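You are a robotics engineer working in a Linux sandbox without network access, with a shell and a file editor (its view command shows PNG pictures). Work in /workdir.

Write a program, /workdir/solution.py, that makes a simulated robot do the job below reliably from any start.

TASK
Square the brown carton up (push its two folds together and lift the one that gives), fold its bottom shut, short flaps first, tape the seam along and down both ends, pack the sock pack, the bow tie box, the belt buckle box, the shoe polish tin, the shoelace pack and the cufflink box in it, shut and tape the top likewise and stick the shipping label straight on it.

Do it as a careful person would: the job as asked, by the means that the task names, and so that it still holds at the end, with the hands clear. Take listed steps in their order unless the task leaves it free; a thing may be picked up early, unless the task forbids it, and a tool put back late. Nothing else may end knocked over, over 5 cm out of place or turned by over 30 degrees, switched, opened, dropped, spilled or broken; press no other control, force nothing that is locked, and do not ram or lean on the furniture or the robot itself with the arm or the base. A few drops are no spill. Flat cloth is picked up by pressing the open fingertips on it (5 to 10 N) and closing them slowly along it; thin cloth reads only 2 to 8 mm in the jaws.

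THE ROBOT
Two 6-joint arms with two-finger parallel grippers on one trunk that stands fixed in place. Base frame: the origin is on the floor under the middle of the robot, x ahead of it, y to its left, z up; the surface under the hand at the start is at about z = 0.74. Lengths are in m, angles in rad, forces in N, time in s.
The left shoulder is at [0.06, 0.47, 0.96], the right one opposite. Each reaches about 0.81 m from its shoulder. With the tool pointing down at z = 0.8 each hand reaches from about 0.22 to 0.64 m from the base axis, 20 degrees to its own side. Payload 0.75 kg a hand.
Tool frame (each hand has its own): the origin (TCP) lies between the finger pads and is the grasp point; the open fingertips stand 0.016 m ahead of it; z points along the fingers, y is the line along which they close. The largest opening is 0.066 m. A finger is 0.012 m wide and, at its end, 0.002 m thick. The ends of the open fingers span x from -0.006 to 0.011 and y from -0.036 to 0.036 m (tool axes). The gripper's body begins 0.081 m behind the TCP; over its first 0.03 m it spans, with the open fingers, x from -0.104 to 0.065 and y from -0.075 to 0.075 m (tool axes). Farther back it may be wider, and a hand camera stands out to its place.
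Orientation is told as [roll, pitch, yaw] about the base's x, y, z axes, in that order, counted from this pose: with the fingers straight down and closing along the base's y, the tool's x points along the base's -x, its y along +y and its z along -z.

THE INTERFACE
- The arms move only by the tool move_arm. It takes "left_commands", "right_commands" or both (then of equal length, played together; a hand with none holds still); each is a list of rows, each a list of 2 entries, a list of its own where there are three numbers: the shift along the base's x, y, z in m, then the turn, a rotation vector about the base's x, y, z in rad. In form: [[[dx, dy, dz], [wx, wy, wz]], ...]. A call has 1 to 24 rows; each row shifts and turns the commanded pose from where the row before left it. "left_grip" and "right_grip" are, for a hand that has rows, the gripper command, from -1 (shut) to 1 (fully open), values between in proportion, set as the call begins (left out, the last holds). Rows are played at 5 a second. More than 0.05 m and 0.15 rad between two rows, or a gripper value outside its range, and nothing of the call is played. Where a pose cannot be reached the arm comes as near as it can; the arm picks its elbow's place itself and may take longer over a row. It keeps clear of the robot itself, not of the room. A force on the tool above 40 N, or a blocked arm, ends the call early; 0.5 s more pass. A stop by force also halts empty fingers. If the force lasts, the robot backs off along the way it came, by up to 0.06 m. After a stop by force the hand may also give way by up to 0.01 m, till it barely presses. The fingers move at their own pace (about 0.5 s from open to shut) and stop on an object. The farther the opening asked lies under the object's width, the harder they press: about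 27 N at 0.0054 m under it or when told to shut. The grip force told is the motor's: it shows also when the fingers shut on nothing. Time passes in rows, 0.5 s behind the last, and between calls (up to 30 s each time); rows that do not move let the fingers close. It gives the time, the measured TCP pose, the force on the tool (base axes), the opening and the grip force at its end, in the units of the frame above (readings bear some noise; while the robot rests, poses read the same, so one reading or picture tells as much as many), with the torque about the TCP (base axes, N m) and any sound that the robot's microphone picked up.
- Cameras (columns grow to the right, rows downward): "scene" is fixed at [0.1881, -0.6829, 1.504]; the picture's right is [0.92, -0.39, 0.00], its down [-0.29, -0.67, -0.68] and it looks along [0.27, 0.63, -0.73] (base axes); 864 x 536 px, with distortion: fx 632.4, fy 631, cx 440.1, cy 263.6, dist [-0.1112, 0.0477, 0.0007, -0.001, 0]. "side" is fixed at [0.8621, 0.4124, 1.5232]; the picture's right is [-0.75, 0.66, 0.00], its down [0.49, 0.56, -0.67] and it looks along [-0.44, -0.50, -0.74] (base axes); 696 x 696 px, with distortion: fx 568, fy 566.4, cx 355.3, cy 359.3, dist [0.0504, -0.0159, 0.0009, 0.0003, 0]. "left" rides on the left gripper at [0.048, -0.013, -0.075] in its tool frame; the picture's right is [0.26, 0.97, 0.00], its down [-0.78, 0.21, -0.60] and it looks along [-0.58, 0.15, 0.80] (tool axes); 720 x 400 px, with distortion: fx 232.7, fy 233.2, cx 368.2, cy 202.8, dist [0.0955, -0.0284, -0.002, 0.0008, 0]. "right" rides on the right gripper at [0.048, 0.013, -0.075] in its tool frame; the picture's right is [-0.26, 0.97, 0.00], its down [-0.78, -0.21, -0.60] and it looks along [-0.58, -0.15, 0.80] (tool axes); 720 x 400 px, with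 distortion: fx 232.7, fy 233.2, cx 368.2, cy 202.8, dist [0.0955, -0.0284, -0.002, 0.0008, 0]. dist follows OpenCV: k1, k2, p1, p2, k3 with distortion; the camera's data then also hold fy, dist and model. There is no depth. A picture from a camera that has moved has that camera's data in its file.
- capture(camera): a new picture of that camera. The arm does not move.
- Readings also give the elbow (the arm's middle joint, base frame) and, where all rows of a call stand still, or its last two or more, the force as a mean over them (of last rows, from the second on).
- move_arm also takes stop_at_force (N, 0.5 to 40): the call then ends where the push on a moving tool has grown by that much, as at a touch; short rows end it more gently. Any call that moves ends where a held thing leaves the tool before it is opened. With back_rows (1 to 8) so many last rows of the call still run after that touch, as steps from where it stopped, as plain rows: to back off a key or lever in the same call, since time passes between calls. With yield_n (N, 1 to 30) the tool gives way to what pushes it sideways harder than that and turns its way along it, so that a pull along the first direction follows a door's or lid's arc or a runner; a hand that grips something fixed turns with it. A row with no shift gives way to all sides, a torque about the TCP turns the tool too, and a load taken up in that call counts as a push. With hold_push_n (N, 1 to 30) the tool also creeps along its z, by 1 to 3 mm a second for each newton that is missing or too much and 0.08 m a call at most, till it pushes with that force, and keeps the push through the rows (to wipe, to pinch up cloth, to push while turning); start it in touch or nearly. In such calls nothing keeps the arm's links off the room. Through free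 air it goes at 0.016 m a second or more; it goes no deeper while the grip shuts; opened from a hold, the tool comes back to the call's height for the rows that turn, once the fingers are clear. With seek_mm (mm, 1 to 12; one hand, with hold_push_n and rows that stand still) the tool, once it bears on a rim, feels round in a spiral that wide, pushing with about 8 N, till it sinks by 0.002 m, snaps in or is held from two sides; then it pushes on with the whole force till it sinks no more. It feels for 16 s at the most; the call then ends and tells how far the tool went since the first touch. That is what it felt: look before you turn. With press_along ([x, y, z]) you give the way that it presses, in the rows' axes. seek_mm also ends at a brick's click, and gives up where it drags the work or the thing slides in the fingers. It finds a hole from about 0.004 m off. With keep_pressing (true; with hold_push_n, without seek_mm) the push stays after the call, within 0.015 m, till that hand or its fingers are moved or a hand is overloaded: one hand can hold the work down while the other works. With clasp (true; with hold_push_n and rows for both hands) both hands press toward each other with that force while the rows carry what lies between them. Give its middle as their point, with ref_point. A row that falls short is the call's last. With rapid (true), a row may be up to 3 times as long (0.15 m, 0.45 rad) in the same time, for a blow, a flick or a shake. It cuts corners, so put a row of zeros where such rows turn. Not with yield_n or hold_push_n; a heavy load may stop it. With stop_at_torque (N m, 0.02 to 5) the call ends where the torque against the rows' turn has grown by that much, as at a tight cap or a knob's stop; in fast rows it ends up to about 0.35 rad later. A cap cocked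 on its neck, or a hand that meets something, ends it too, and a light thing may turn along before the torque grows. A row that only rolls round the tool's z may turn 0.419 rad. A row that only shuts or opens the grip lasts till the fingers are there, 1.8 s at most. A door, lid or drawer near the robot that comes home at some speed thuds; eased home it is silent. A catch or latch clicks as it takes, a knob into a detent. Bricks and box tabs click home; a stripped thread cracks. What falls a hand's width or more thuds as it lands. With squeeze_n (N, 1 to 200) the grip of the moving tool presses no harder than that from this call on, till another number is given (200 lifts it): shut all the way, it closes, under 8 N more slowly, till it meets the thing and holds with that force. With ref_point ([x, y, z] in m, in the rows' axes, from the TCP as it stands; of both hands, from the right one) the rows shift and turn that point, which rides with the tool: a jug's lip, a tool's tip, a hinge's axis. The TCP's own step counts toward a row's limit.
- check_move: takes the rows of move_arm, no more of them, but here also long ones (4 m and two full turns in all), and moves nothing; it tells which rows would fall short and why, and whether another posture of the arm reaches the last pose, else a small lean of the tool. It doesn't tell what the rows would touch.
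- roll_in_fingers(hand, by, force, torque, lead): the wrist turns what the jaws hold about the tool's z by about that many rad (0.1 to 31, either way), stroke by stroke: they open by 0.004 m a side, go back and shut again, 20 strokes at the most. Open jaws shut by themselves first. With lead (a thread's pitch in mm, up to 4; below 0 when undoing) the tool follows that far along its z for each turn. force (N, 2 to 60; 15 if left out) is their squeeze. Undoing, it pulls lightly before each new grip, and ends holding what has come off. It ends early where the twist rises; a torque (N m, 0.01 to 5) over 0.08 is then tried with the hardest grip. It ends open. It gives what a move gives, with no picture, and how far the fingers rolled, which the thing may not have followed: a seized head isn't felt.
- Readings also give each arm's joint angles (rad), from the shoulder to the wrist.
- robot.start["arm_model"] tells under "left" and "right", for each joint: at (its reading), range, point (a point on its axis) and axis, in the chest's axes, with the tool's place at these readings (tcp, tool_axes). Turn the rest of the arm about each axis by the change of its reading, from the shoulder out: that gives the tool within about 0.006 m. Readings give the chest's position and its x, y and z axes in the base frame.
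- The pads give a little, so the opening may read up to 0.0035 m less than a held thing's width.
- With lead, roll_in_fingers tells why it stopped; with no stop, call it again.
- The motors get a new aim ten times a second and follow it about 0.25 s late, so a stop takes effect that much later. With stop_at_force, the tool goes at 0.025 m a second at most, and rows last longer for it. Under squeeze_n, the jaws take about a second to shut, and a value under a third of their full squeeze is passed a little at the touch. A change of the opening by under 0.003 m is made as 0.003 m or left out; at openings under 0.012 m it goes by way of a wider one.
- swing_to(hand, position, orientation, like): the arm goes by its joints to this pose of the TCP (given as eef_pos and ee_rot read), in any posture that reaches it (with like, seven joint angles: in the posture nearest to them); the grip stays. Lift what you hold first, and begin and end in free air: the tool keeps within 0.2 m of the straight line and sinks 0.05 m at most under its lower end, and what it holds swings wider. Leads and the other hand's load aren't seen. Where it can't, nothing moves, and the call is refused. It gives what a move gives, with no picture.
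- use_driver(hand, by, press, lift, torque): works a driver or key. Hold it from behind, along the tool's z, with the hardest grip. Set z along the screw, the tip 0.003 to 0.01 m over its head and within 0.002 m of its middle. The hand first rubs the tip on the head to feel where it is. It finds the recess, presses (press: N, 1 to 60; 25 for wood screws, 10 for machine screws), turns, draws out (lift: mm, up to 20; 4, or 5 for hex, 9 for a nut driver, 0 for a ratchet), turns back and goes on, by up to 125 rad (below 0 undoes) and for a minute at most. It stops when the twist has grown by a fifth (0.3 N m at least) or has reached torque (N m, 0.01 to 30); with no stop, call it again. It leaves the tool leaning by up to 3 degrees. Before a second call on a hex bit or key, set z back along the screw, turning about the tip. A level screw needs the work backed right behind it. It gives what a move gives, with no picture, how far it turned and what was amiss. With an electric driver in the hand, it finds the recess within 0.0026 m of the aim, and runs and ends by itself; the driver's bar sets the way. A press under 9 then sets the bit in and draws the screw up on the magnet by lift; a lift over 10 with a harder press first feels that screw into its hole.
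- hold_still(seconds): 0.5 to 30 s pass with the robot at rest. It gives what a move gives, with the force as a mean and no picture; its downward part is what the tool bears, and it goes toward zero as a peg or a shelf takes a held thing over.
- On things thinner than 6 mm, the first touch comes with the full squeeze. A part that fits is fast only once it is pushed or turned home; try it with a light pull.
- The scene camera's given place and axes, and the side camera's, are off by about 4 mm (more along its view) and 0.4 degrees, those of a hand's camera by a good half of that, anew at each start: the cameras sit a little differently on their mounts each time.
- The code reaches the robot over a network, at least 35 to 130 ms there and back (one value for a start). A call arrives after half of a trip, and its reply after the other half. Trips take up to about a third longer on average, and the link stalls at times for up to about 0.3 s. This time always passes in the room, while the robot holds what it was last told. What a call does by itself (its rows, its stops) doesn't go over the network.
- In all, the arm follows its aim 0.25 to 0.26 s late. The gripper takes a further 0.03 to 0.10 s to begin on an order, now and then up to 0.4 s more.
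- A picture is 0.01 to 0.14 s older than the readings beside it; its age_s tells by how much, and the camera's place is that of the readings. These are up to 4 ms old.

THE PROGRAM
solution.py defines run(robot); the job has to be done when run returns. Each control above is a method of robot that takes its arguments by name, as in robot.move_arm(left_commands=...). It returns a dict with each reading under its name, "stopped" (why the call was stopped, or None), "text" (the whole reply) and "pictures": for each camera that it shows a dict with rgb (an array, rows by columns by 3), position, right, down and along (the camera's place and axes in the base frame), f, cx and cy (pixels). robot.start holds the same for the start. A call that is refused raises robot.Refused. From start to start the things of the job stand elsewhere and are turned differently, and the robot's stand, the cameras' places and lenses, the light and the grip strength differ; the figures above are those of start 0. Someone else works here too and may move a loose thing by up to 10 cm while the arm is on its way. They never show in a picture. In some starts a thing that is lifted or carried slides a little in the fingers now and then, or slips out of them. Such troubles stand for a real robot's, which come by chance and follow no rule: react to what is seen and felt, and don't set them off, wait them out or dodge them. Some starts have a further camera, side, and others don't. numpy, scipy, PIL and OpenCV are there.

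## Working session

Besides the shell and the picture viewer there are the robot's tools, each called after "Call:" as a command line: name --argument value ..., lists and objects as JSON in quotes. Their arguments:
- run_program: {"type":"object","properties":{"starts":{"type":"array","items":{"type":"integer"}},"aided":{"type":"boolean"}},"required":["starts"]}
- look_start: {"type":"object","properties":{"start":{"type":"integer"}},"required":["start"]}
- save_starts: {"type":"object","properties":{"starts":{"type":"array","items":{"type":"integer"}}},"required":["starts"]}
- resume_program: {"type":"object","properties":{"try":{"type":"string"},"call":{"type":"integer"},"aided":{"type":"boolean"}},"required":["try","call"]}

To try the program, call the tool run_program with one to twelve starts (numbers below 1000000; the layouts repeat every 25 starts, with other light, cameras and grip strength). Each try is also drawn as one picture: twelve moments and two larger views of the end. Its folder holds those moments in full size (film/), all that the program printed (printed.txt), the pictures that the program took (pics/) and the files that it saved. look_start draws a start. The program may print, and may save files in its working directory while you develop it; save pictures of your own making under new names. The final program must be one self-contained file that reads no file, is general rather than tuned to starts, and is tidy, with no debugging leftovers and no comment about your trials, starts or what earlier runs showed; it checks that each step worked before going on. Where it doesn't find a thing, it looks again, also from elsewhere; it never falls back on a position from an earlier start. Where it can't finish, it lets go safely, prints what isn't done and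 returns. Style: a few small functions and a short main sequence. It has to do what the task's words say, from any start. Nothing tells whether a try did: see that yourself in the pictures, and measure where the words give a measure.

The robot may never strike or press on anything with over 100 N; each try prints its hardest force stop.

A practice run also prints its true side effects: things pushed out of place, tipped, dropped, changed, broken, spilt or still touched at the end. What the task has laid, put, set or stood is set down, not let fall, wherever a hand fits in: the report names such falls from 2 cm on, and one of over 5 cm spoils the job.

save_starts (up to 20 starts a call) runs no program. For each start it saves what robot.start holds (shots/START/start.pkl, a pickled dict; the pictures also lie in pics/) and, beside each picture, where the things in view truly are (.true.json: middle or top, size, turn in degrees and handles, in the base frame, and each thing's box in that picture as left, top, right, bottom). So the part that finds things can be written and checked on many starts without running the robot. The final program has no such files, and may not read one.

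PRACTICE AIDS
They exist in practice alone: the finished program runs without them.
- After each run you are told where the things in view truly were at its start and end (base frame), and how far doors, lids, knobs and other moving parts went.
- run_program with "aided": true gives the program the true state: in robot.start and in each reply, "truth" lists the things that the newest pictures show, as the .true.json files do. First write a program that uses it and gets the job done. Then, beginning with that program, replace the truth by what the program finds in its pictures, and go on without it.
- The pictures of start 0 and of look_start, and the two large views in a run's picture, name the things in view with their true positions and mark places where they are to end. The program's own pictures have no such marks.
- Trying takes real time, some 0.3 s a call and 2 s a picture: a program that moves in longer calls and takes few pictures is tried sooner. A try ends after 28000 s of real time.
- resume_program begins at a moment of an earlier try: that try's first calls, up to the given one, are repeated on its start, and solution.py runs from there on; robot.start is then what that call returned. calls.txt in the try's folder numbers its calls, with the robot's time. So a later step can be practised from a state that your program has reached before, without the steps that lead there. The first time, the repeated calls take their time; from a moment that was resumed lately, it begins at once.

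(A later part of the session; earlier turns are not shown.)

Call:
run_program --starts '[237,238,239,240,241,242,243,244,245,246,247,248]'

```text
start 237: the program ran to its end; ended at 2135 s after 1132 calls; force stops 0; side effects: none; picture: runs/105_start237/film.png
truly, at the start (base frame, m): brown carton middle [0.343, -0.169, 0.742], turned -70.0 degrees; sock pack middle [0.326, 0.051, 0.759], turned -101.0 degrees; brown carton inside top [0.299, -0.185, 0.828], turned -70.0 degrees; bow tie box middle [0.431, 0.07, 0.753], turned -81.0 degrees; belt buckle box middle [0.387, 0.165, 0.752], turned -81.0 degrees; shoe polish tin middle [0.519, 0.019, 0.751], turned 130.0 degrees; shoelace pack middle [0.274, 0.237, 0.75], turned 91.0 degrees; cufflink box middle [0.299, 0.144, 0.755], turned 173.0 degrees; shipping label middle [0.609, 0.134, 0.815], turned -91.0 degrees; small sail middle [0.355, 0.281, 0.779], turned -90.0 degrees; brown carton left wall middle [0.331, -0.136, 0.749], turned to 2.0 degrees (shut 90.0, open 0.0); small sail middle [0.355, 0.336, 0.779], turned -90.0 degrees; brown carton back wall middle [0.401, -0.329, 0.752], turned to 178.0 degrees (shut 90.0, open 0.0); brown carton left top flap middle [0.418, -0.105, 0.749], turned to 0.0 degrees (shut 90.0, open 0.0); brown carton front top flap middle [0.434, -0.136, 0.742], turned to 0.0 degrees (shut 90.0, open 0.0); brown carton left bottom flap middle [0.244, -0.168, 0.749], turned to 0.0 degrees (shut 90.0, open 0.0)
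truly, at the end (base frame, m): brown carton middle [0.43, 0.002, 0.795], turned -33.0 degrees; sock pack middle [0.403, -0.039, 0.766], turned -34.0 degrees; brown carton inside top [0.382, -0.07, 0.748], turned -33.0 degrees; bow tie box middle [0.365, -0.099, 0.76], turned -34.0 degrees; belt buckle box middle [0.406, -0.041, 0.797], turned -33.0 degrees; shoe polish tin middle [0.4, -0.039, 0.82], turned 97.0 degrees; shoelace pack middle [0.366, -0.097, 0.783], turned -33.0 degrees; cufflink box middle [0.367, -0.099, 0.808], turned 147.0 degrees; shipping label middle [0.409, -0.035, 0.85], turned -123.0 degrees; ship cabin middle [0.32, 0.815, 0.759], turned -82.0 degrees; large sail middle [0.355, 0.931, 0.784], turned -90.0 degrees; sail stand middle [0.355, 0.985, 0.775], turned -90.0 degrees; ship hull middle [0.5, 0.645, 0.791], turned -90.0 degrees
truly, parts that move: brown carton left wall turns from 90 (shut) to 0 (open) degrees: 2 at the start, 2 to 135 on the way, 90.1 at the end; brown carton back wall turns from 90 (shut) to 0 (open) degrees: 178 at the start, 45 to 178 on the way, 89.9 at the end; brown carton left top flap turns from 90 (shut) to 0 (open) degrees: 0 at the start, 0 to 155.2 on the way, 93.7 at the end; brown carton front top flap turns from 90 (shut) to 0 (open) degrees: 0 at the start, -43 to 90.6 on the way, 90.5 at the end; brown carton left bottom flap turns from 90 (shut) to 0 (open) degrees: 0 at the start, -0.9 to 154.4 on the way, 89.7 at the end; brown carton front bottom flap turns from 90 (shut) to 0 (open) degrees: 0 at the start, -37.3 to 90.6 on the way, 90 at the end; brown carton back top flap turns from 90 (shut) to 0 (open) degrees: 0 at the start, -37.8 to 90.6 on the way, 90.1 at the end; brown carton back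 bottom flap turns from 90 (shut) to 0 (open) degrees: 0 at the start, -43.1 to 90.6 on the way, 90 at the end

start 238: the program ran to its end; ended at 2226 s after 1152 calls; force stops 0; side effects: none; picture: runs/105_start238/film.png
truly, at the start (base frame, m): brown carton middle [0.429, -0.172, 0.742], turned -110.0 degrees; sock pack middle [0.282, 0.067, 0.759], turned -23.0 degrees; brown carton inside top [0.384, -0.156, 0.828], turned -110.0 degrees; bow tie box middle [0.387, 0.085, 0.753], turned -91.0 degrees; belt buckle box middle [0.398, 0.194, 0.752], turned 168.0 degrees; shoe polish tin middle [0.498, 0.154, 0.751], turned -150.0 degrees; shoelace pack middle [0.515, 0.02, 0.75], turned 22.0 degrees; cufflink box middle [0.315, 0.191, 0.755], turned -69.0 degrees; shipping label middle [0.618, 0.167, 0.815], turned -108.0 degrees; small sail middle [0.355, 0.282, 0.779], turned -90.0 degrees; brown carton front bottom flap middle [0.338, -0.139, 0.742], turned to 0.0 degrees (shut 90.0, open 0.0); brown carton back bottom flap middle [0.279, -0.298, 0.752], turned to 0.0 degrees (shut 90.0, open 0.0); brown carton left bottom flap middle [0.354, -0.107, 0.749], turned to 0.0 degrees (shut 90.0, open 0.0); brown carton back wall middle [0.37, -0.331, 0.752], turned to 178.0 degrees (shut 90.0, open 0.0); brown carton left wall middle [0.441, -0.139, 0.749], turned to 2.0 degrees (shut 90.0, open 0.0); small sail middle [0.355, 0.337, 0.779], turned -90.0 degrees
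truly, at the end (base frame, m): brown carton middle [0.434, -0.006, 0.795], turned -34.0 degrees; sock pack middle [0.406, -0.05, 0.766], turned 139.0 degrees; brown carton inside top [0.386, -0.078, 0.748], turned -34.0 degrees; bow tie box middle [0.365, -0.111, 0.76], turned -29.0 degrees; belt buckle box middle [0.41, -0.051, 0.797], turned -36.0 degrees; shoe polish tin middle [0.41, -0.052, 0.82], turned 111.0 degrees; shoelace pack middle [0.367, -0.109, 0.783], turned -34.0 degrees; cufflink box middle [0.374, -0.11, 0.808], turned 151.0 degrees; shipping label middle [0.41, -0.044, 0.85], turned -124.0 degrees; ship cabin middle [0.32, 0.815, 0.759], turned -82.0 degrees; lifeboat middle [0.305, 0.665, 0.748], turned -100.0 degrees; large sail middle [0.355, 0.932, 0.784], turned -90.0 degrees; model cannon middle [0.306, 0.532, 0.751], turned -115.0 degrees; sail stand middle [0.355, 0.985, 0.775], turned -90.0 degrees; ship hull middle [0.5, 0.646, 0.791], turned -90.0 degrees
truly, parts that move: brown carton front bottom flap turns from 90 (shut) to 0 (open) degrees: 0 at the start, -37.9 to 90.5 on the way, 90 at the end; brown carton back bottom flap turns from 90 (shut) to 0 (open) degrees: 0 at the start, -42.1 to 90.6 on the way, 90 at the end; brown carton left bottom flap turns from 90 (shut) to 0 (open) degrees: 0 at the start, 0 to 156 on the way, 89.7 at the end; brown carton back wall turns from 90 (shut) to 0 (open) degrees: 178 at the start, 45 to 178 on the way, 90.8 at the end; brown carton left wall turns from 90 (shut) to 0 (open) degrees: 2 at the start, 2 to 135 on the way, 89.2 at the end; brown carton front top flap turns from 90 (shut) to 0 (open) degrees: 0 at the start, -42.3 to 90.5 on the way, 90.4 at the end; brown carton left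 top flap turns from 90 (shut) to 0 (open) degrees: 0 at the start, 0 to 153.9 on the way, 92.4 at the end; brown carton back top flap turns from 90 (shut) to 0 (open) degrees: 0 at the start, -38.1 to 90.6 on the way, 90 at the end

start 239: the program ran to its end; ended at 2268 s after 1156 calls; force stops 0; side effects: none; picture: runs/105_start239/film.png
truly, at the start (base frame, m): brown carton middle [0.48, -0.135, 0.742], turned -90.0 degrees; sock pack middle [0.355, 0.07, 0.759], turned -87.0 degrees; brown carton inside top [0.433, -0.135, 0.828], turned -90.0 degrees; bow tie box middle [0.441, 0.099, 0.753], turned 5.0 degrees; belt buckle box middle [0.51, 0.193, 0.752], turned -94.0 degrees; shoe polish tin middle [0.312, 0.247, 0.751], turned -89.0 degrees; shoelace pack middle [0.446, 0.033, 0.75], turned -7.0 degrees; cufflink box middle [0.543, 0.098, 0.755], turned 154.0 degrees; shipping label middle [0.64, 0.125, 0.815], turned -90.0 degrees; brown carton left bottom flap middle [0.388, -0.1, 0.749], turned to 0.0 degrees (shut 90.0, open 0.0); brown carton front bottom flap middle [0.384, -0.135, 0.742], turned to 0.0 degrees (shut 90.0, open 0.0); brown carton left wall middle [0.48, -0.1, 0.749], turned to 2.0 degrees (shut 90.0, open 0.0); brown carton back bottom flap middle [0.384, -0.305, 0.752], turned to 0.0 degrees (shut 90.0, open 0.0); brown carton back wall middle [0.48, -0.305, 0.752], turned to 178.0 degrees (shut 90.0, open 0.0); brown carton left top flap middle [0.572, -0.1, 0.749], turned to 0.0 degrees (shut 90.0, open 0.0); brown carton right bottom flap middle [0.388, -0.34, 0.745], turned to -0.0 degrees (shut 90.0, open 0.0)
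truly, at the end (base frame, m): brown carton middle [0.425, 0.0, 0.795], turned -33.0 degrees; sock pack middle [0.393, -0.038, 0.766], turned 148.0 degrees; brown carton inside top [0.378, -0.073, 0.748], turned -33.0 degrees; bow tie box middle [0.357, -0.097, 0.76], turned 138.0 degrees; belt buckle box middle [0.398, -0.039, 0.797], turned 151.0 degrees; shoe polish tin middle [0.395, -0.039, 0.82], turned 173.0 degrees; shoelace pack middle [0.358, -0.1, 0.783], turned -33.0 degrees; cufflink box middle [0.36, -0.1, 0.808], turned 148.0 degrees; shipping label middle [0.4, -0.039, 0.85], turned -122.0 degrees; ship cabin middle [0.37, 0.815, 0.759], turned -82.0 degrees; lifeboat middle [0.355, 0.665, 0.748], turned -100.0 degrees; large sail middle [0.405, 0.931, 0.784], turned -90.0 degrees; model cannon middle [0.356, 0.532, 0.751], turned -115.0 degrees
truly, parts that move: brown carton left bottom flap turns from 90 (shut) to 0 (open) degrees: 0 at the start, 0 to 159.5 on the way, 89.7 at the end; brown carton front bottom flap turns from 90 (shut) to 0 (open) degrees: 0 at the start, -39.1 to 90.6 on the way, 90 at the end; brown carton left wall turns from 90 (shut) to 0 (open) degrees: 2 at the start, 2 to 135 on the way, 90.2 at the end; brown carton back bottom flap turns from 90 (shut) to 0 (open) degrees: 0 at the start, -41.6 to 90.5 on the way, 90 at the end; brown carton back wall turns from 90 (shut) to 0 (open) degrees: 178 at the start, 45 to 178 on the way, 89.8 at the end; brown carton left top flap turns from 90 (shut) to 0 (open) degrees: 0 at the start, 0 to 160.1 on the way, 95.1 at the end; brown carton right bottom flap turns from 90 (shut) to 0 (open) degrees: -0 at the start, -0 to 159.8 on the way, 89.8 at the end; brown carton right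 wall turns from 90 (shut) to 0 (open) degrees: 2 at the start, 2 to 135 on the way, 90.2 at the end

start 240: the program ran to its end; ended at 2027 s after 1047 calls; force stops 0; side effects: none; picture: runs/105_start240/film.png
truly, at the start (base frame, m): brown carton middle [0.368, -0.096, 0.742], turned -77.0 degrees; sock pack middle [0.302, 0.104, 0.759], turned 171.0 degrees; brown carton inside top [0.323, -0.106, 0.828], turned -77.0 degrees; bow tie box middle [0.39, 0.122, 0.753], turned -88.0 degrees; belt buckle box middle [0.391, 0.226, 0.752], turned -105.0 degrees; shoe polish tin middle [0.479, 0.17, 0.751], turned -17.0 degrees; shoelace pack middle [0.545, 0.075, 0.75], turned 17.0 degrees; cufflink box middle [0.299, 0.234, 0.755], turned 126.0 degrees; shipping label middle [0.587, 0.196, 0.815], turned -99.0 degrees; brown carton left wall middle [0.361, -0.062, 0.749], turned to 2.0 degrees (shut 90.0, open 0.0); brown carton back wall middle [0.406, -0.262, 0.752], turned to 178.0 degrees (shut 90.0, open 0.0); brown carton front top flap middle [0.462, -0.075, 0.742], turned to 0.0 degrees (shut 90.0, open 0.0); brown carton front bottom flap middle [0.274, -0.117, 0.742], turned to 0.0 degrees (shut 90.0, open 0.0); brown carton left top flap middle [0.451, -0.041, 0.749], turned to 0.0 degrees (shut 90.0, open 0.0); brown carton left bottom flap middle [0.271, -0.082, 0.749], turned to 0.0 degrees (shut 90.0, open 0.0); brown carton back top flap middle [0.5, -0.24, 0.752], turned to 0.0 degrees (shut 90.0, open 0.0)
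truly, at the end (base frame, m): brown carton middle [0.429, 0.009, 0.795], turned -32.0 degrees; sock pack middle [0.402, -0.033, 0.766], turned 147.0 degrees; brown carton inside top [0.383, -0.064, 0.748], turned -32.0 degrees; bow tie box middle [0.366, -0.095, 0.76], turned -32.0 degrees; belt buckle box middle [0.409, -0.038, 0.797], turned -33.0 degrees; shoe polish tin middle [0.403, -0.036, 0.82], turned -89.0 degrees; shoelace pack middle [0.369, -0.095, 0.783], turned -25.0 degrees; cufflink box middle [0.368, -0.093, 0.808], turned 57.0 degrees; shipping label middle [0.404, -0.028, 0.85], turned -123.0 degrees; ship hull middle [0.5, 0.695, 0.791], turned -90.0 degrees
truly, parts that move: brown carton left wall turns from 90 (shut) to 0 (open) degrees: 2 at the start, 2 to 135 on the way, 90.1 at the end; brown carton back wall turns from 90 (shut) to 0 (open) degrees: 178 at the start, 45 to 178 on the way, 89.9 at the end; brown carton front top flap turns from 90 (shut) to 0 (open) degrees: 0 at the start, -39.8 to 90.6 on the way, 90.6 at the end; brown carton front bottom flap turns from 90 (shut) to 0 (open) degrees: 0 at the start, -38.6 to 90.6 on the way, 90 at the end; brown carton left top flap turns from 90 (shut) to 0 (open) degrees: 0 at the start, 0 to 156.1 on the way, 95.1 at the end; brown carton left bottom flap turns from 90 (shut) to 0 (open) degrees: 0 at the start, 0 to 150.7 on the way, 89.7 at the end; brown carton back top flap turns from 90 (shut) to 0 (open) degrees: 0 at the start, -38.2 to 90.6 on the way, 90 at the end; brown carton back bottom flap turns from 90 (shut) to 0 (open) degrees: 0 at the start, -41.8 to 90.6 on the way, 90 at the end

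start 241: the program ran to its end; ended at 2135 s after 1093 calls; force stops 0; side effects: none; picture: runs/105_start241/film.png
truly, at the start (base frame, m): brown carton middle [0.494, -0.139, 0.742], turned -85.0 degrees; sock pack middle [0.298, -0.032, 0.759], turned -97.0 degrees; brown carton inside top [0.447, -0.143, 0.828], turned -85.0 degrees; bow tie box middle [0.393, 0.075, 0.753], turned -97.0 degrees; belt buckle box middle [0.387, 0.19, 0.752], turned -93.0 degrees; shoe polish tin middle [0.461, 0.173, 0.751], turned -83.0 degrees; shoelace pack middle [0.501, 0.043, 0.75], turned -88.0 degrees; cufflink box middle [0.294, 0.176, 0.755], turned -76.0 degrees; shipping label middle [0.584, 0.16, 0.815], turned -77.0 degrees; small sail middle [0.355, 0.281, 0.779], turned -90.0 degrees; brown carton back bottom flap middle [0.412, -0.317, 0.752], turned to 0.0 degrees (shut 90.0, open 0.0); brown carton back wall middle [0.508, -0.308, 0.752], turned to 178.0 degrees (shut 90.0, open 0.0); small sail middle [0.355, 0.336, 0.779], turned -90.0 degrees; brown carton front bottom flap middle [0.398, -0.147, 0.742], turned to 0.0 degrees (shut 90.0, open 0.0); topmast middle [0.49, 0.255, 0.783], turned -70.0 degrees; brown carton back top flap middle [0.604, -0.3, 0.752], turned to 0.0 degrees (shut 90.0, open 0.0)
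truly, at the end (base frame, m): brown carton middle [0.433, -0.001, 0.795], turned -34.0 degrees; sock pack middle [0.406, -0.044, 0.766], turned -39.0 degrees; brown carton inside top [0.384, -0.073, 0.748], turned -34.0 degrees; bow tie box middle [0.365, -0.102, 0.76], turned -27.0 degrees; belt buckle box middle [0.408, -0.044, 0.797], turned -35.0 degrees; shoe polish tin middle [0.406, -0.044, 0.82], turned -170.0 degrees; shoelace pack middle [0.365, -0.103, 0.783], turned -34.0 degrees; cufflink box middle [0.364, -0.101, 0.808], turned -124.0 degrees; shipping label middle [0.41, -0.039, 0.85], turned -124.0 degrees; model cannon middle [0.306, 0.532, 0.751], turned -115.0 degrees
truly, parts that move: brown carton back bottom flap turns from 90 (shut) to 0 (open) degrees: 0 at the start, -42.6 to 90.6 on the way, 90 at the end; brown carton back wall turns from 90 (shut) to 0 (open) degrees: 178 at the start, 45 to 178 on the way, 90.6 at the end; brown carton front bottom flap turns from 90 (shut) to 0 (open) degrees: 0 at the start, -38.4 to 90.6 on the way, 90 at the end; brown carton back top flap turns from 90 (shut) to 0 (open) degrees: 0 at the start, -38.1 to 90.6 on the way, 90 at the end; brown carton left bottom flap turns from 90 (shut) to 0 (open) degrees: 0 at the start, 0 to 159.2 on the way, 89.7 at the end; brown carton left wall turns from 90 (shut) to 0 (open) degrees: 2 at the start, 2 to 135 on the way, 89.4 at the end; brown carton front top flap turns from 90 (shut) to 0 (open) degrees: 0 at the start, -41 to 90.5 on the way, 90.5 at the end; brown carton left top flap turns from 90 (shut) to 0 (open) degrees: 0 at the start, 0 to 158.6 on the way, 94.1 at the end

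start 242: the program ran to its end; ended at 2264 s after 1199 calls; force stops 0; side effects: none; picture: runs/105_start242/film.png
truly, at the start (base frame, m): brown carton middle [0.379, -0.165, 0.742], turned -85.0 degrees; sock pack middle [0.309, 0.064, 0.759], turned -84.0 degrees; brown carton inside top [0.333, -0.169, 0.828], turned -85.0 degrees; bow tie box middle [0.398, 0.057, 0.753], turned -87.0 degrees; belt buckle box middle [0.364, 0.16, 0.752], turned -174.0 degrees; shoe polish tin middle [0.476, 0.168, 0.751], turned -74.0 degrees; shoelace pack middle [0.507, 0.046, 0.75], turned 107.0 degrees; cufflink box middle [0.285, 0.179, 0.755], turned 26.0 degrees; shipping label middle [0.618, 0.115, 0.815], turned -74.0 degrees; brown carton left wall middle [0.376, -0.13, 0.749], turned to 2.0 degrees (shut 90.0, open 0.0); brown carton left bottom flap middle [0.284, -0.138, 0.749], turned to 0.0 degrees (shut 90.0, open 0.0); brown carton front bottom flap middle [0.284, -0.174, 0.742], turned to 0.0 degrees (shut 90.0, open 0.0); brown carton left top flap middle [0.468, -0.122, 0.749], turned to 0.0 degrees (shut 90.0, open 0.0); brown carton front top flap middle [0.475, -0.157, 0.742], turned to 0.0 degrees (shut 90.0, open 0.0); brown carton back wall middle [0.395, -0.334, 0.752], turned to 178.0 degrees (shut 90.0, open 0.0); brown carton back bottom flap middle [0.299, -0.343, 0.752], turned to 0.0 degrees (shut 90.0, open 0.0)
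truly, at the end (base frame, m): brown carton middle [0.424, -0.005, 0.795], turned -33.0 degrees; sock pack middle [0.396, -0.05, 0.766], turned 141.0 degrees; brown carton inside top [0.377, -0.078, 0.748], turned -33.0 degrees; bow tie box middle [0.359, -0.107, 0.76], turned -26.0 degrees; belt buckle box middle [0.394, -0.047, 0.797], turned -34.0 degrees; shoe polish tin middle [0.397, -0.051, 0.82], turned -176.0 degrees; shoelace pack middle [0.359, -0.109, 0.783], turned 146.0 degrees; cufflink box middle [0.355, -0.105, 0.808], turned 147.0 degrees; shipping label middle [0.403, -0.046, 0.85], turned -123.0 degrees; lifeboat middle [0.305, 0.665, 0.748], turned -100.0 degrees; model cannon middle [0.306, 0.532, 0.751], turned -115.0 degrees; ship hull middle [0.5, 0.645, 0.791], turned -90.0 degrees
truly, parts that move: brown carton left wall turns from 90 (shut) to 0 (open) degrees: 2 at the start, 2 to 135 on the way, 89.1 at the end; brown carton left bottom flap turns from 90 (shut) to 0 (open) degrees: 0 at the start, 0 to 164.2 on the way, 89.7 at the end; brown carton front bottom flap turns from 90 (shut) to 0 (open) degrees: 0 at the start, -38.8 to 90.6 on the way, 90 at the end; brown carton left top flap turns from 90 (shut) to 0 (open) degrees: 0 at the start, 0 to 162.9 on the way, 96.5 at the end; brown carton front top flap turns from 90 (shut) to 0 (open) degrees: 0 at the start, -43.6 to 90.6 on the way, 90.6 at the end; brown carton back wall turns from 90 (shut) to 0 (open) degrees: 178 at the start, 45 to 178 on the way, 90.9 at the end; brown carton back bottom flap turns from 90 (shut) to 0 (open) degrees: 0 at the start, -41.7 to 90.5 on the way, 90 at the end; brown carton back top flap turns from 90 (shut) to 0 (open) degrees: 0 at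 the start, -37.5 to 90.6 on the way, 89.9 at the end

start 243: the program ran to its end; ended at 2256 s after 1172 calls; force stops 0; side effects: none; picture: runs/105_start243/film.png
truly, at the start (base frame, m): brown carton middle [0.452, -0.074, 0.742], turned -101.0 degrees; sock pack middle [0.353, 0.14, 0.759], turned -92.0 degrees; brown carton inside top [0.405, -0.066, 0.828], turned -101.0 degrees; bow tie box middle [0.439, 0.126, 0.753], turned -88.0 degrees; belt buckle box middle [0.44, 0.236, 0.752], turned 107.0 degrees; shoe polish tin middle [0.567, 0.239, 0.751], turned -81.0 degrees; shoelace pack middle [0.535, 0.151, 0.75], turned 0.0 degrees; cufflink box middle [0.333, 0.249, 0.755], turned -54.0 degrees; shipping label middle [0.637, 0.109, 0.815], turned -76.0 degrees; brown carton left bottom flap middle [0.367, -0.023, 0.749], turned to 0.0 degrees (shut 90.0, open 0.0); brown carton front bottom flap middle [0.357, -0.056, 0.742], turned to 0.0 degrees (shut 90.0, open 0.0); brown carton back bottom flap middle [0.326, -0.223, 0.752], turned to 0.0 degrees (shut 90.0, open 0.0); brown carton left wall middle [0.458, -0.04, 0.749], turned to 2.0 degrees (shut 90.0, open 0.0); brown carton back wall middle [0.42, -0.241, 0.752], turned to 178.0 degrees (shut 90.0, open 0.0); small sail middle [0.405, 0.331, 0.779], turned -90.0 degrees; brown carton left top flap middle [0.549, -0.057, 0.749], turned to 0.0 degrees (shut 90.0, open 0.0)
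truly, at the end (base frame, m): brown carton middle [0.422, 0.007, 0.795], turned -33.0 degrees; sock pack middle [0.391, -0.036, 0.766], turned -33.0 degrees; brown carton inside top [0.374, -0.065, 0.748], turned -33.0 degrees; bow tie box middle [0.348, -0.097, 0.76], turned -33.0 degrees; belt buckle box middle [0.397, -0.039, 0.797], turned -33.0 degrees; shoe polish tin middle [0.395, -0.038, 0.82], turned -146.0 degrees; shoelace pack middle [0.353, -0.093, 0.783], turned -33.0 degrees; cufflink box middle [0.357, -0.096, 0.808], turned -124.0 degrees; shipping label middle [0.4, -0.036, 0.85], turned -124.0 degrees; model cannon middle [0.356, 0.582, 0.751], turned -115.0 degrees
truly, parts that move: brown carton left bottom flap turns from 90 (shut) to 0 (open) degrees: 0 at the start, 0 to 162.3 on the way, 89.7 at the end; brown carton front bottom flap turns from 90 (shut) to 0 (open) degrees: 0 at the start, -40.2 to 91.1 on the way, 90 at the end; brown carton back bottom flap turns from 90 (shut) to 0 (open) degrees: 0 at the start, -43 to 91.1 on the way, 90 at the end; brown carton left wall turns from 90 (shut) to 0 (open) degrees: 2 at the start, 2 to 135 on the way, 89.9 at the end; brown carton back wall turns from 90 (shut) to 0 (open) degrees: 178 at the start, 45 to 178 on the way, 90.1 at the end; brown carton left top flap turns from 90 (shut) to 0 (open) degrees: 0 at the start, 0 to 161.1 on the way, 96 at the end; brown carton back top flap turns from 90 (shut) to 0 (open) degrees: 0 at the start, -40.1 to 90.7 on the way, 90.1 at the end; brown carton front top flap turns from 90 (shut) to 0 (open) degrees: 0 at the start, -41.8 to 90.7 on the way, 90.6 at the end

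start 244: the program ran to its end; ended at 2490 s after 1239 calls; force stops 0; side effects: none; picture: runs/105_start244/film.png
truly, at the start (base frame, m): brown carton middle [0.537, -0.216, 0.742], turned -93.0 degrees; sock pack middle [0.355, 0.02, 0.759], turned -87.0 degrees; brown carton inside top [0.49, -0.214, 0.828], turned -93.0 degrees; bow tie box middle [0.44, 0.02, 0.753], turned -92.0 degrees; belt buckle box middle [0.44, 0.127, 0.752], turned -87.0 degrees; shoe polish tin middle [0.544, 0.137, 0.751], turned -33.0 degrees; shoelace pack middle [0.518, 0.02, 0.75], turned -86.0 degrees; cufflink box middle [0.313, 0.129, 0.755], turned 163.0 degrees; shipping label middle [0.64, 0.075, 0.815], turned -90.0 degrees; brown carton left bottom flap middle [0.447, -0.176, 0.749], turned to 0.0 degrees (shut 90.0, open 0.0); brown carton front bottom flap middle [0.441, -0.211, 0.742], turned to 0.0 degrees (shut 90.0, open 0.0); brown carton back bottom flap middle [0.432, -0.381, 0.752], turned to 0.0 degrees (shut 90.0, open 0.0); brown carton left wall middle [0.539, -0.181, 0.749], turned to 2.0 degrees (shut 90.0, open 0.0); brown carton right bottom flap middle [0.434, -0.416, 0.745], turned to -0.0 degrees (shut 90.0, open 0.0); brown carton back wall middle [0.528, -0.386, 0.752], turned to 178.0 degrees (shut 90.0, open 0.0); small sail middle [0.405, 0.231, 0.779], turned -90.0 degrees
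truly, at the end (base frame, m): brown carton middle [0.435, -0.006, 0.795], turned -34.0 degrees; sock pack middle [0.405, -0.049, 0.766], turned -34.0 degrees; brown carton inside top [0.386, -0.078, 0.748], turned -34.0 degrees; bow tie box middle [0.369, -0.109, 0.76], turned -34.0 degrees; belt buckle box middle [0.407, -0.05, 0.797], turned -25.0 degrees; shoe polish tin middle [0.407, -0.048, 0.82], turned -92.0 degrees; shoelace pack middle [0.365, -0.107, 0.783], turned -34.0 degrees; cufflink box middle [0.373, -0.113, 0.808], turned 144.0 degrees; shipping label middle [0.41, -0.041, 0.85], turned -123.0 degrees; ship cabin middle [0.37, 0.765, 0.759], turned -82.0 degrees; large sail middle [0.405, 0.881, 0.784], turned -90.0 degrees; lifeboat middle [0.355, 0.615, 0.748], turned -100.0 degrees; sail stand middle [0.405, 0.935, 0.775], turned -90.0 degrees
truly, parts that move: brown carton left bottom flap turns from 90 (shut) to 0 (open) degrees: 0 at the start, 0 to 157.7 on the way, 89.7 at the end; brown carton front bottom flap turns from 90 (shut) to 0 (open) degrees: 0 at the start, -38.8 to 90.6 on the way, 90 at the end; brown carton back bottom flap turns from 90 (shut) to 0 (open) degrees: 0 at the start, -42.5 to 90.7 on the way, 90 at the end; brown carton left wall turns from 90 (shut) to 0 (open) degrees: 2 at the start, 2 to 135 on the way, 89.7 at the end; brown carton right bottom flap turns from 90 (shut) to 0 (open) degrees: -0 at the start, -0.1 to 163.5 on the way, 89.9 at the end; brown carton back wall turns from 90 (shut) to 0 (open) degrees: 178 at the start, 45 to 178 on the way, 90.3 at the end; brown carton right wall turns from 90 (shut) to 0 (open) degrees: 2 at the start, 2 to 110.1 on the way, 89.7 at the end; brown carton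 back top flap turns from 90 (shut) to 0 (open) degrees: 0 at the start, -38 to 90.7 on the way, 90 at the end

start 245: the program ran to its end; ended at 2238 s after 1178 calls; force stops 0; side effects: none; picture: runs/105_start245/film.png
truly, at the start (base frame, m): brown carton middle [0.456, -0.089, 0.742], turned -86.0 degrees; sock pack middle [0.338, 0.167, 0.759], turned -107.0 degrees; brown carton inside top [0.409, -0.092, 0.828], turned -86.0 degrees; bow tie box middle [0.44, 0.103, 0.753], turned -104.0 degrees; belt buckle box middle [0.432, 0.251, 0.752], turned -89.0 degrees; shoe polish tin middle [0.518, 0.205, 0.751], turned 60.0 degrees; shoelace pack middle [0.544, 0.097, 0.75], turned -123.0 degrees; cufflink box middle [0.612, 0.327, 0.755], turned -158.0 degrees; shipping label middle [0.661, 0.182, 0.815], turned -84.0 degrees; brown carton front bottom flap middle [0.36, -0.095, 0.742], turned to 0.0 degrees (shut 90.0, open 0.0); brown carton left bottom flap middle [0.361, -0.06, 0.749], turned to 0.0 degrees (shut 90.0, open 0.0); small sail middle [0.405, 0.331, 0.779], turned -90.0 degrees; brown carton back bottom flap middle [0.371, -0.264, 0.752], turned to 0.0 degrees (shut 90.0, open 0.0); brown carton left wall middle [0.454, -0.054, 0.749], turned to 2.0 degrees (shut 90.0, open 0.0); brown carton right bottom flap middle [0.377, -0.299, 0.745], turned to -0.0 degrees (shut 90.0, open 0.0); brown carton back wall middle [0.467, -0.258, 0.752], turned to 178.0 degrees (shut 90.0, open 0.0)
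truly, at the end (base frame, m): brown carton middle [0.435, 0.006, 0.795], turned -33.0 degrees; sock pack middle [0.408, -0.036, 0.766], turned -33.0 degrees; brown carton inside top [0.388, -0.067, 0.748], turned -33.0 degrees; bow tie box middle [0.368, -0.093, 0.76], turned -35.0 degrees; belt buckle box middle [0.409, -0.035, 0.797], turned 148.0 degrees; shoe polish tin middle [0.406, -0.036, 0.82], turned -36.0 degrees; shoelace pack middle [0.368, -0.092, 0.783], turned 147.0 degrees; cufflink box middle [0.372, -0.095, 0.808], turned 158.0 degrees; shipping label middle [0.409, -0.031, 0.85], turned -123.0 degrees; lifeboat middle [0.355, 0.715, 0.748], turned -100.0 degrees; ship cabin middle [0.37, 0.865, 0.759], turned -82.0 degrees; model cannon middle [0.356, 0.582, 0.751], turned -115.0 degrees; large sail middle [0.405, 0.981, 0.784], turned -90.0 degrees
truly, parts that move: brown carton front bottom flap turns from 90 (shut) to 0 (open) degrees: 0 at the start, -38.8 to 90.6 on the way, 90 at the end; brown carton left bottom flap turns from 90 (shut) to 0 (open) degrees: 0 at the start, 0 to 158.4 on the way, 89.7 at the end; brown carton back bottom flap turns from 90 (shut) to 0 (open) degrees: 0 at the start, -42.2 to 90.5 on the way, 90 at the end; brown carton left wall turns from 90 (shut) to 0 (open) degrees: 2 at the start, 2 to 135 on the way, 90.6 at the end; brown carton right bottom flap turns from 90 (shut) to 0 (open) degrees: -0 at the start, -0 to 162.5 on the way, 89.7 at the end; brown carton back wall turns from 90 (shut) to 0 (open) degrees: 178 at the start, 45 to 178 on the way, 89.4 at the end; brown carton right wall turns from 90 (shut) to 0 (open) degrees: 2 at the start, 2 to 135 on the way, 90.6 at the end; brown carton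 back top flap turns from 90 (shut) to 0 (open) degrees: 0 at the start, -39.3 to 90.6 on the way, 90 at the end

start 246: the program ran to its end; ended at 556 s after 229 calls; force stops 0; side effects: none; picture: runs/105_start246/film.png
truly, at the start (base frame, m): brown carton middle [0.431, -0.092, 0.742], turned -87.0 degrees; sock pack middle [0.293, 0.097, 0.759], turned -100.0 degrees; brown carton inside top [0.384, -0.095, 0.828], turned -87.0 degrees; bow tie box middle [0.39, 0.114, 0.753], turned -89.0 degrees; belt buckle box middle [0.376, 0.227, 0.752], turned -101.0 degrees; shoe polish tin middle [0.462, 0.222, 0.751], turned -121.0 degrees; shoelace pack middle [0.492, 0.114, 0.75], turned -88.0 degrees; cufflink box middle [0.298, 0.201, 0.755], turned -76.0 degrees; shipping label middle [0.589, 0.131, 0.815], turned -61.0 degrees; brown carton left bottom flap middle [0.337, -0.062, 0.749], turned to 0.0 degrees (shut 90.0, open 0.0); brown carton front bottom flap middle [0.335, -0.098, 0.742], turned to 0.0 degrees (shut 90.0, open 0.0); brown carton left wall middle [0.429, -0.057, 0.749], turned to 2.0 degrees (shut 90.0, open 0.0); brown carton back bottom flap middle [0.344, -0.267, 0.752], turned to 0.0 degrees (shut 90.0, open 0.0); brown carton back wall middle [0.441, -0.262, 0.752], turned to 178.0 degrees (shut 90.0, open 0.0); brown carton left top flap middle [0.522, -0.052, 0.749], turned to 0.0 degrees (shut 90.0, open 0.0); brown carton front top flap middle [0.527, -0.087, 0.742], turned to 0.0 degrees (shut 90.0, open 0.0)
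truly, at the end (base frame, m): brown carton middle [0.451, -0.483, 0.798], turned -131.0 degrees; sock pack middle [0.277, 0.116, 0.759], turned -158.0 degrees; brown carton inside top [0.41, -0.446, 0.88], turned -131.0 degrees; bow tie box middle [0.579, 0.274, 0.753], turned -176.0 degrees; belt buckle box middle [0.376, 0.227, 0.752], turned -101.0 degrees; shoe polish tin middle [0.462, 0.222, 0.751], turned -121.0 degrees; shoelace pack middle [0.481, 0.153, 0.75], turned -163.0 degrees; cufflink box middle [0.298, 0.201, 0.755], turned -76.0 degrees; shipping label middle [0.589, 0.131, 0.815], turned -61.0 degrees; brown carton right wall middle [0.368, -0.564, 0.886], turned to 94.0 degrees (shut 90.0, open 0.0); brown carton right bottom flap middle [0.299, -0.503, 0.876], turned to 0.0 degrees (shut 90.0, open 0.0); brown carton right top flap middle [0.438, -0.624, 0.895], turned to 0.0 degrees (shut 90.0, open 0.0); model cannon middle [0.306, 0.582, 0.751], turned -115.0 degrees; brown carton back wall middle [0.447, -0.461, 0.97], turned to 86.0 degrees (shut 90.0, open 0.0); ship hull middle [0.5, 0.696, 0.791], turned -90.0 degrees; brown carton back bottom flap middle [0.375, -0.398, 0.96], turned to 1.1 degrees (shut 90.0, open 0.0)
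truly, parts that move: brown carton left bottom flap turns from 90 (shut) to 0 (open) degrees: 0 at the start, 0 to 1.2 on the way, 1.2 at the end; brown carton front bottom flap turns from 90 (shut) to 0 (open) degrees: 0 at the start, 0 to 1 on the way, 1 at the end; brown carton left wall turns from 90 (shut) to 0 (open) degrees: 2 at the start, 2 to 94 on the way, 94 at the end; brown carton back bottom flap turns from 90 (shut) to 0 (open) degrees: 0 at the start, 0 to 1.1 on the way, 1.1 at the end; brown carton back wall turns from 90 (shut) to 0 (open) degrees: 178 at the start, 45 to 178 on the way, 86 at the end; brown carton left top flap turns from 90 (shut) to 0 (open) degrees: 0 at the start, 0 to 0 on the way, 0 at the end; brown carton front top flap turns from 90 (shut) to 0 (open) degrees: 0 at the start, 0 to 1.9 on the way, 1.1 at the end; brown carton right bottom flap turns from 90 (shut) to 0 (open) degrees: -0 at the start, -0 to -0 on the way, 0 at the end
Stopped because the carton does not look as it should. Not done: square the carton, stand it bottom up, spread the bottom flaps, fold the bottom shut, tape the bottom, lay it down, stand it top up, spread the top flaps, pack the goods, fold the top shut, tape the top, stick the label on

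start 247: the program ran to its end; ended at 2300 s after 1191 calls; force stops 0; side effects: none; picture: runs/105_start247/film.png
truly, at the start (base frame, m): brown carton middle [0.48, -0.085, 0.742], turned -90.0 degrees; sock pack middle [0.355, 0.12, 0.759], turned -87.0 degrees; brown carton inside top [0.433, -0.085, 0.828], turned -90.0 degrees; bow tie box middle [0.44, 0.12, 0.753], turned -92.0 degrees; belt buckle box middle [0.44, 0.227, 0.752], turned -87.0 degrees; shoe polish tin middle [0.523, 0.225, 0.751], turned -90.0 degrees; shoelace pack middle [0.542, 0.14, 0.75], turned -146.0 degrees; cufflink box middle [0.335, 0.243, 0.755], turned -34.0 degrees; shipping label middle [0.64, 0.175, 0.815], turned -90.0 degrees; small sail middle [0.405, 0.332, 0.779], turned -90.0 degrees; brown carton left bottom flap middle [0.388, -0.05, 0.749], turned to 0.0 degrees (shut 90.0, open 0.0); brown carton front bottom flap middle [0.384, -0.085, 0.742], turned to 0.0 degrees (shut 90.0, open 0.0); small sail middle [0.405, 0.387, 0.779], turned -90.0 degrees; brown carton back bottom flap middle [0.384, -0.255, 0.752], turned to 0.0 degrees (shut 90.0, open 0.0); brown carton left wall middle [0.48, -0.05, 0.749], turned to 2.0 degrees (shut 90.0, open 0.0); sail stand middle [0.405, 0.385, 0.77], turned -90.0 degrees
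truly, at the end (base frame, m): brown carton middle [0.427, -0.011, 0.795], turned -33.0 degrees; sock pack middle [0.395, -0.049, 0.765], turned 147.0 degrees; brown carton inside top [0.38, -0.084, 0.748], turned -33.0 degrees; bow tie box middle [0.359, -0.112, 0.76], turned -33.0 degrees; belt buckle box middle [0.403, -0.054, 0.795], turned 146.0 degrees; shoe polish tin middle [0.402, -0.052, 0.818], turned -151.0 degrees; shoelace pack middle [0.359, -0.109, 0.783], turned 147.0 degrees; cufflink box middle [0.363, -0.109, 0.808], turned -119.0 degrees; shipping label middle [0.403, -0.048, 0.85], turned -123.0 degrees; lifeboat middle [0.355, 0.715, 0.748], turned -100.0 degrees; ship cabin middle [0.37, 0.865, 0.759], turned -82.0 degrees; model cannon middle [0.356, 0.582, 0.751], turned -115.0 degrees; large sail middle [0.405, 0.982, 0.784], turned -90.0 degrees
truly, parts that move: brown carton left bottom flap turns from 90 (shut) to 0 (open) degrees: 0 at the start, 0 to 156.7 on the way, 89.7 at the end; brown carton front bottom flap turns from 90 (shut) to 0 (open) degrees: 0 at the start, -39 to 90.6 on the way, 90 at the end; brown carton back bottom flap turns from 90 (shut) to 0 (open) degrees: 0 at the start, -42.4 to 90.6 on the way, 90 at the end; brown carton left wall turns from 90 (shut) to 0 (open) degrees: 2 at the start, 2 to 135 on the way, 89.8 at the end; brown carton right bottom flap turns from 90 (shut) to 0 (open) degrees: -0 at the start, -0 to 159.7 on the way, 89.7 at the end; brown carton back wall turns from 90 (shut) to 0 (open) degrees: 178 at the start, 45 to 178 on the way, 90.2 at the end; brown carton right wall turns from 90 (shut) to 0 (open) degrees: 2 at the start, 2 to 93.5 on the way, 89.8 at the end; brown carton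 back top flap turns from 90 (shut) to 0 (open) degrees: 0 at the start, -37.8 to 90.5 on the way, 89.9 at the end

start 248: the program ran to its end; ended at 2060 s after 1082 calls; force stops 0; side effects: none; picture: runs/105_start248/film.png
truly, at the start (base frame, m): brown carton middle [0.48, -0.085, 0.742], turned -90.0 degrees; sock pack middle [0.342, 0.091, 0.759], turned 6.0 degrees; brown carton inside top [0.433, -0.085, 0.828], turned -90.0 degrees; bow tie box middle [0.44, 0.12, 0.753], turned -92.0 degrees; belt buckle box middle [0.44, 0.227, 0.752], turned -87.0 degrees; shoe polish tin middle [0.53, 0.202, 0.751], turned 50.0 degrees; shoelace pack middle [0.527, 0.082, 0.75], turned 97.0 degrees; cufflink box middle [0.366, 0.241, 0.755], turned 98.0 degrees; shipping label middle [0.64, 0.175, 0.815], turned -90.0 degrees; brown carton left bottom flap middle [0.388, -0.05, 0.749], turned to 0.0 degrees (shut 90.0, open 0.0); brown carton front bottom flap middle [0.384, -0.085, 0.742], turned to 0.0 degrees (shut 90.0, open 0.0); small sail middle [0.405, 0.332, 0.779], turned -90.0 degrees; brown carton left wall middle [0.48, -0.05, 0.749], turned to 2.0 degrees (shut 90.0, open 0.0); brown carton back bottom flap middle [0.384, -0.255, 0.752], turned to 0.0 degrees (shut 90.0, open 0.0); small sail middle [0.405, 0.387, 0.779], turned -90.0 degrees; brown carton right bottom flap middle [0.388, -0.29, 0.745], turned to -0.0 degrees (shut 90.0, open 0.0)
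truly, at the end (base frame, m): brown carton middle [0.423, -0.004, 0.795], turned -33.0 degrees; sock pack middle [0.391, -0.044, 0.765], turned 147.0 degrees; brown carton inside top [0.375, -0.077, 0.748], turned -33.0 degrees; bow tie box middle [0.353, -0.103, 0.76], turned -33.0 degrees; belt buckle box middle [0.401, -0.05, 0.795], turned 136.0 degrees; shoe polish tin middle [0.393, -0.043, 0.819], turned 0.0 degrees; shoelace pack middle [0.355, -0.104, 0.783], turned 147.0 degrees; cufflink box middle [0.359, -0.103, 0.808], turned 58.0 degrees; shipping label middle [0.4, -0.04, 0.85], turned -123.0 degrees; lifeboat middle [0.355, 0.715, 0.748], turned -100.0 degrees; ship cabin middle [0.37, 0.865, 0.759], turned -82.0 degrees; model cannon middle [0.356, 0.582, 0.751], turned -115.0 degrees
truly, parts that move: brown carton left bottom flap turns from 90 (shut) to 0 (open) degrees: 0 at the start, 0 to 164.7 on the way, 89.7 at the end; brown carton front bottom flap turns from 90 (shut) to 0 (open) degrees: 0 at the start, -38 to 90.7 on the way, 90 at the end; brown carton left wall turns from 90 (shut) to 0 (open) degrees: 2 at the start, 2 to 135 on the way, 89.6 at the end; brown carton back bottom flap turns from 90 (shut) to 0 (open) degrees: 0 at the start, -43.1 to 90.6 on the way, 90 at the end; brown carton right bottom flap turns from 90 (shut) to 0 (open) degrees: -0 at the start, -0 to 157.7 on the way, 89.7 at the end; brown carton back wall turns from 90 (shut) to 0 (open) degrees: 178 at the start, 45 to 178 on the way, 90.4 at the end; brown carton right wall turns from 90 (shut) to 0 (open) degrees: 2 at the start, 2 to 135 on the way, 89.6 at the end; brown carton back top flap turns from 90 (shut) to 0 (open) degrees: 0 at the start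, -37.8 to 90.7 on the way, 90.2 at the end
```

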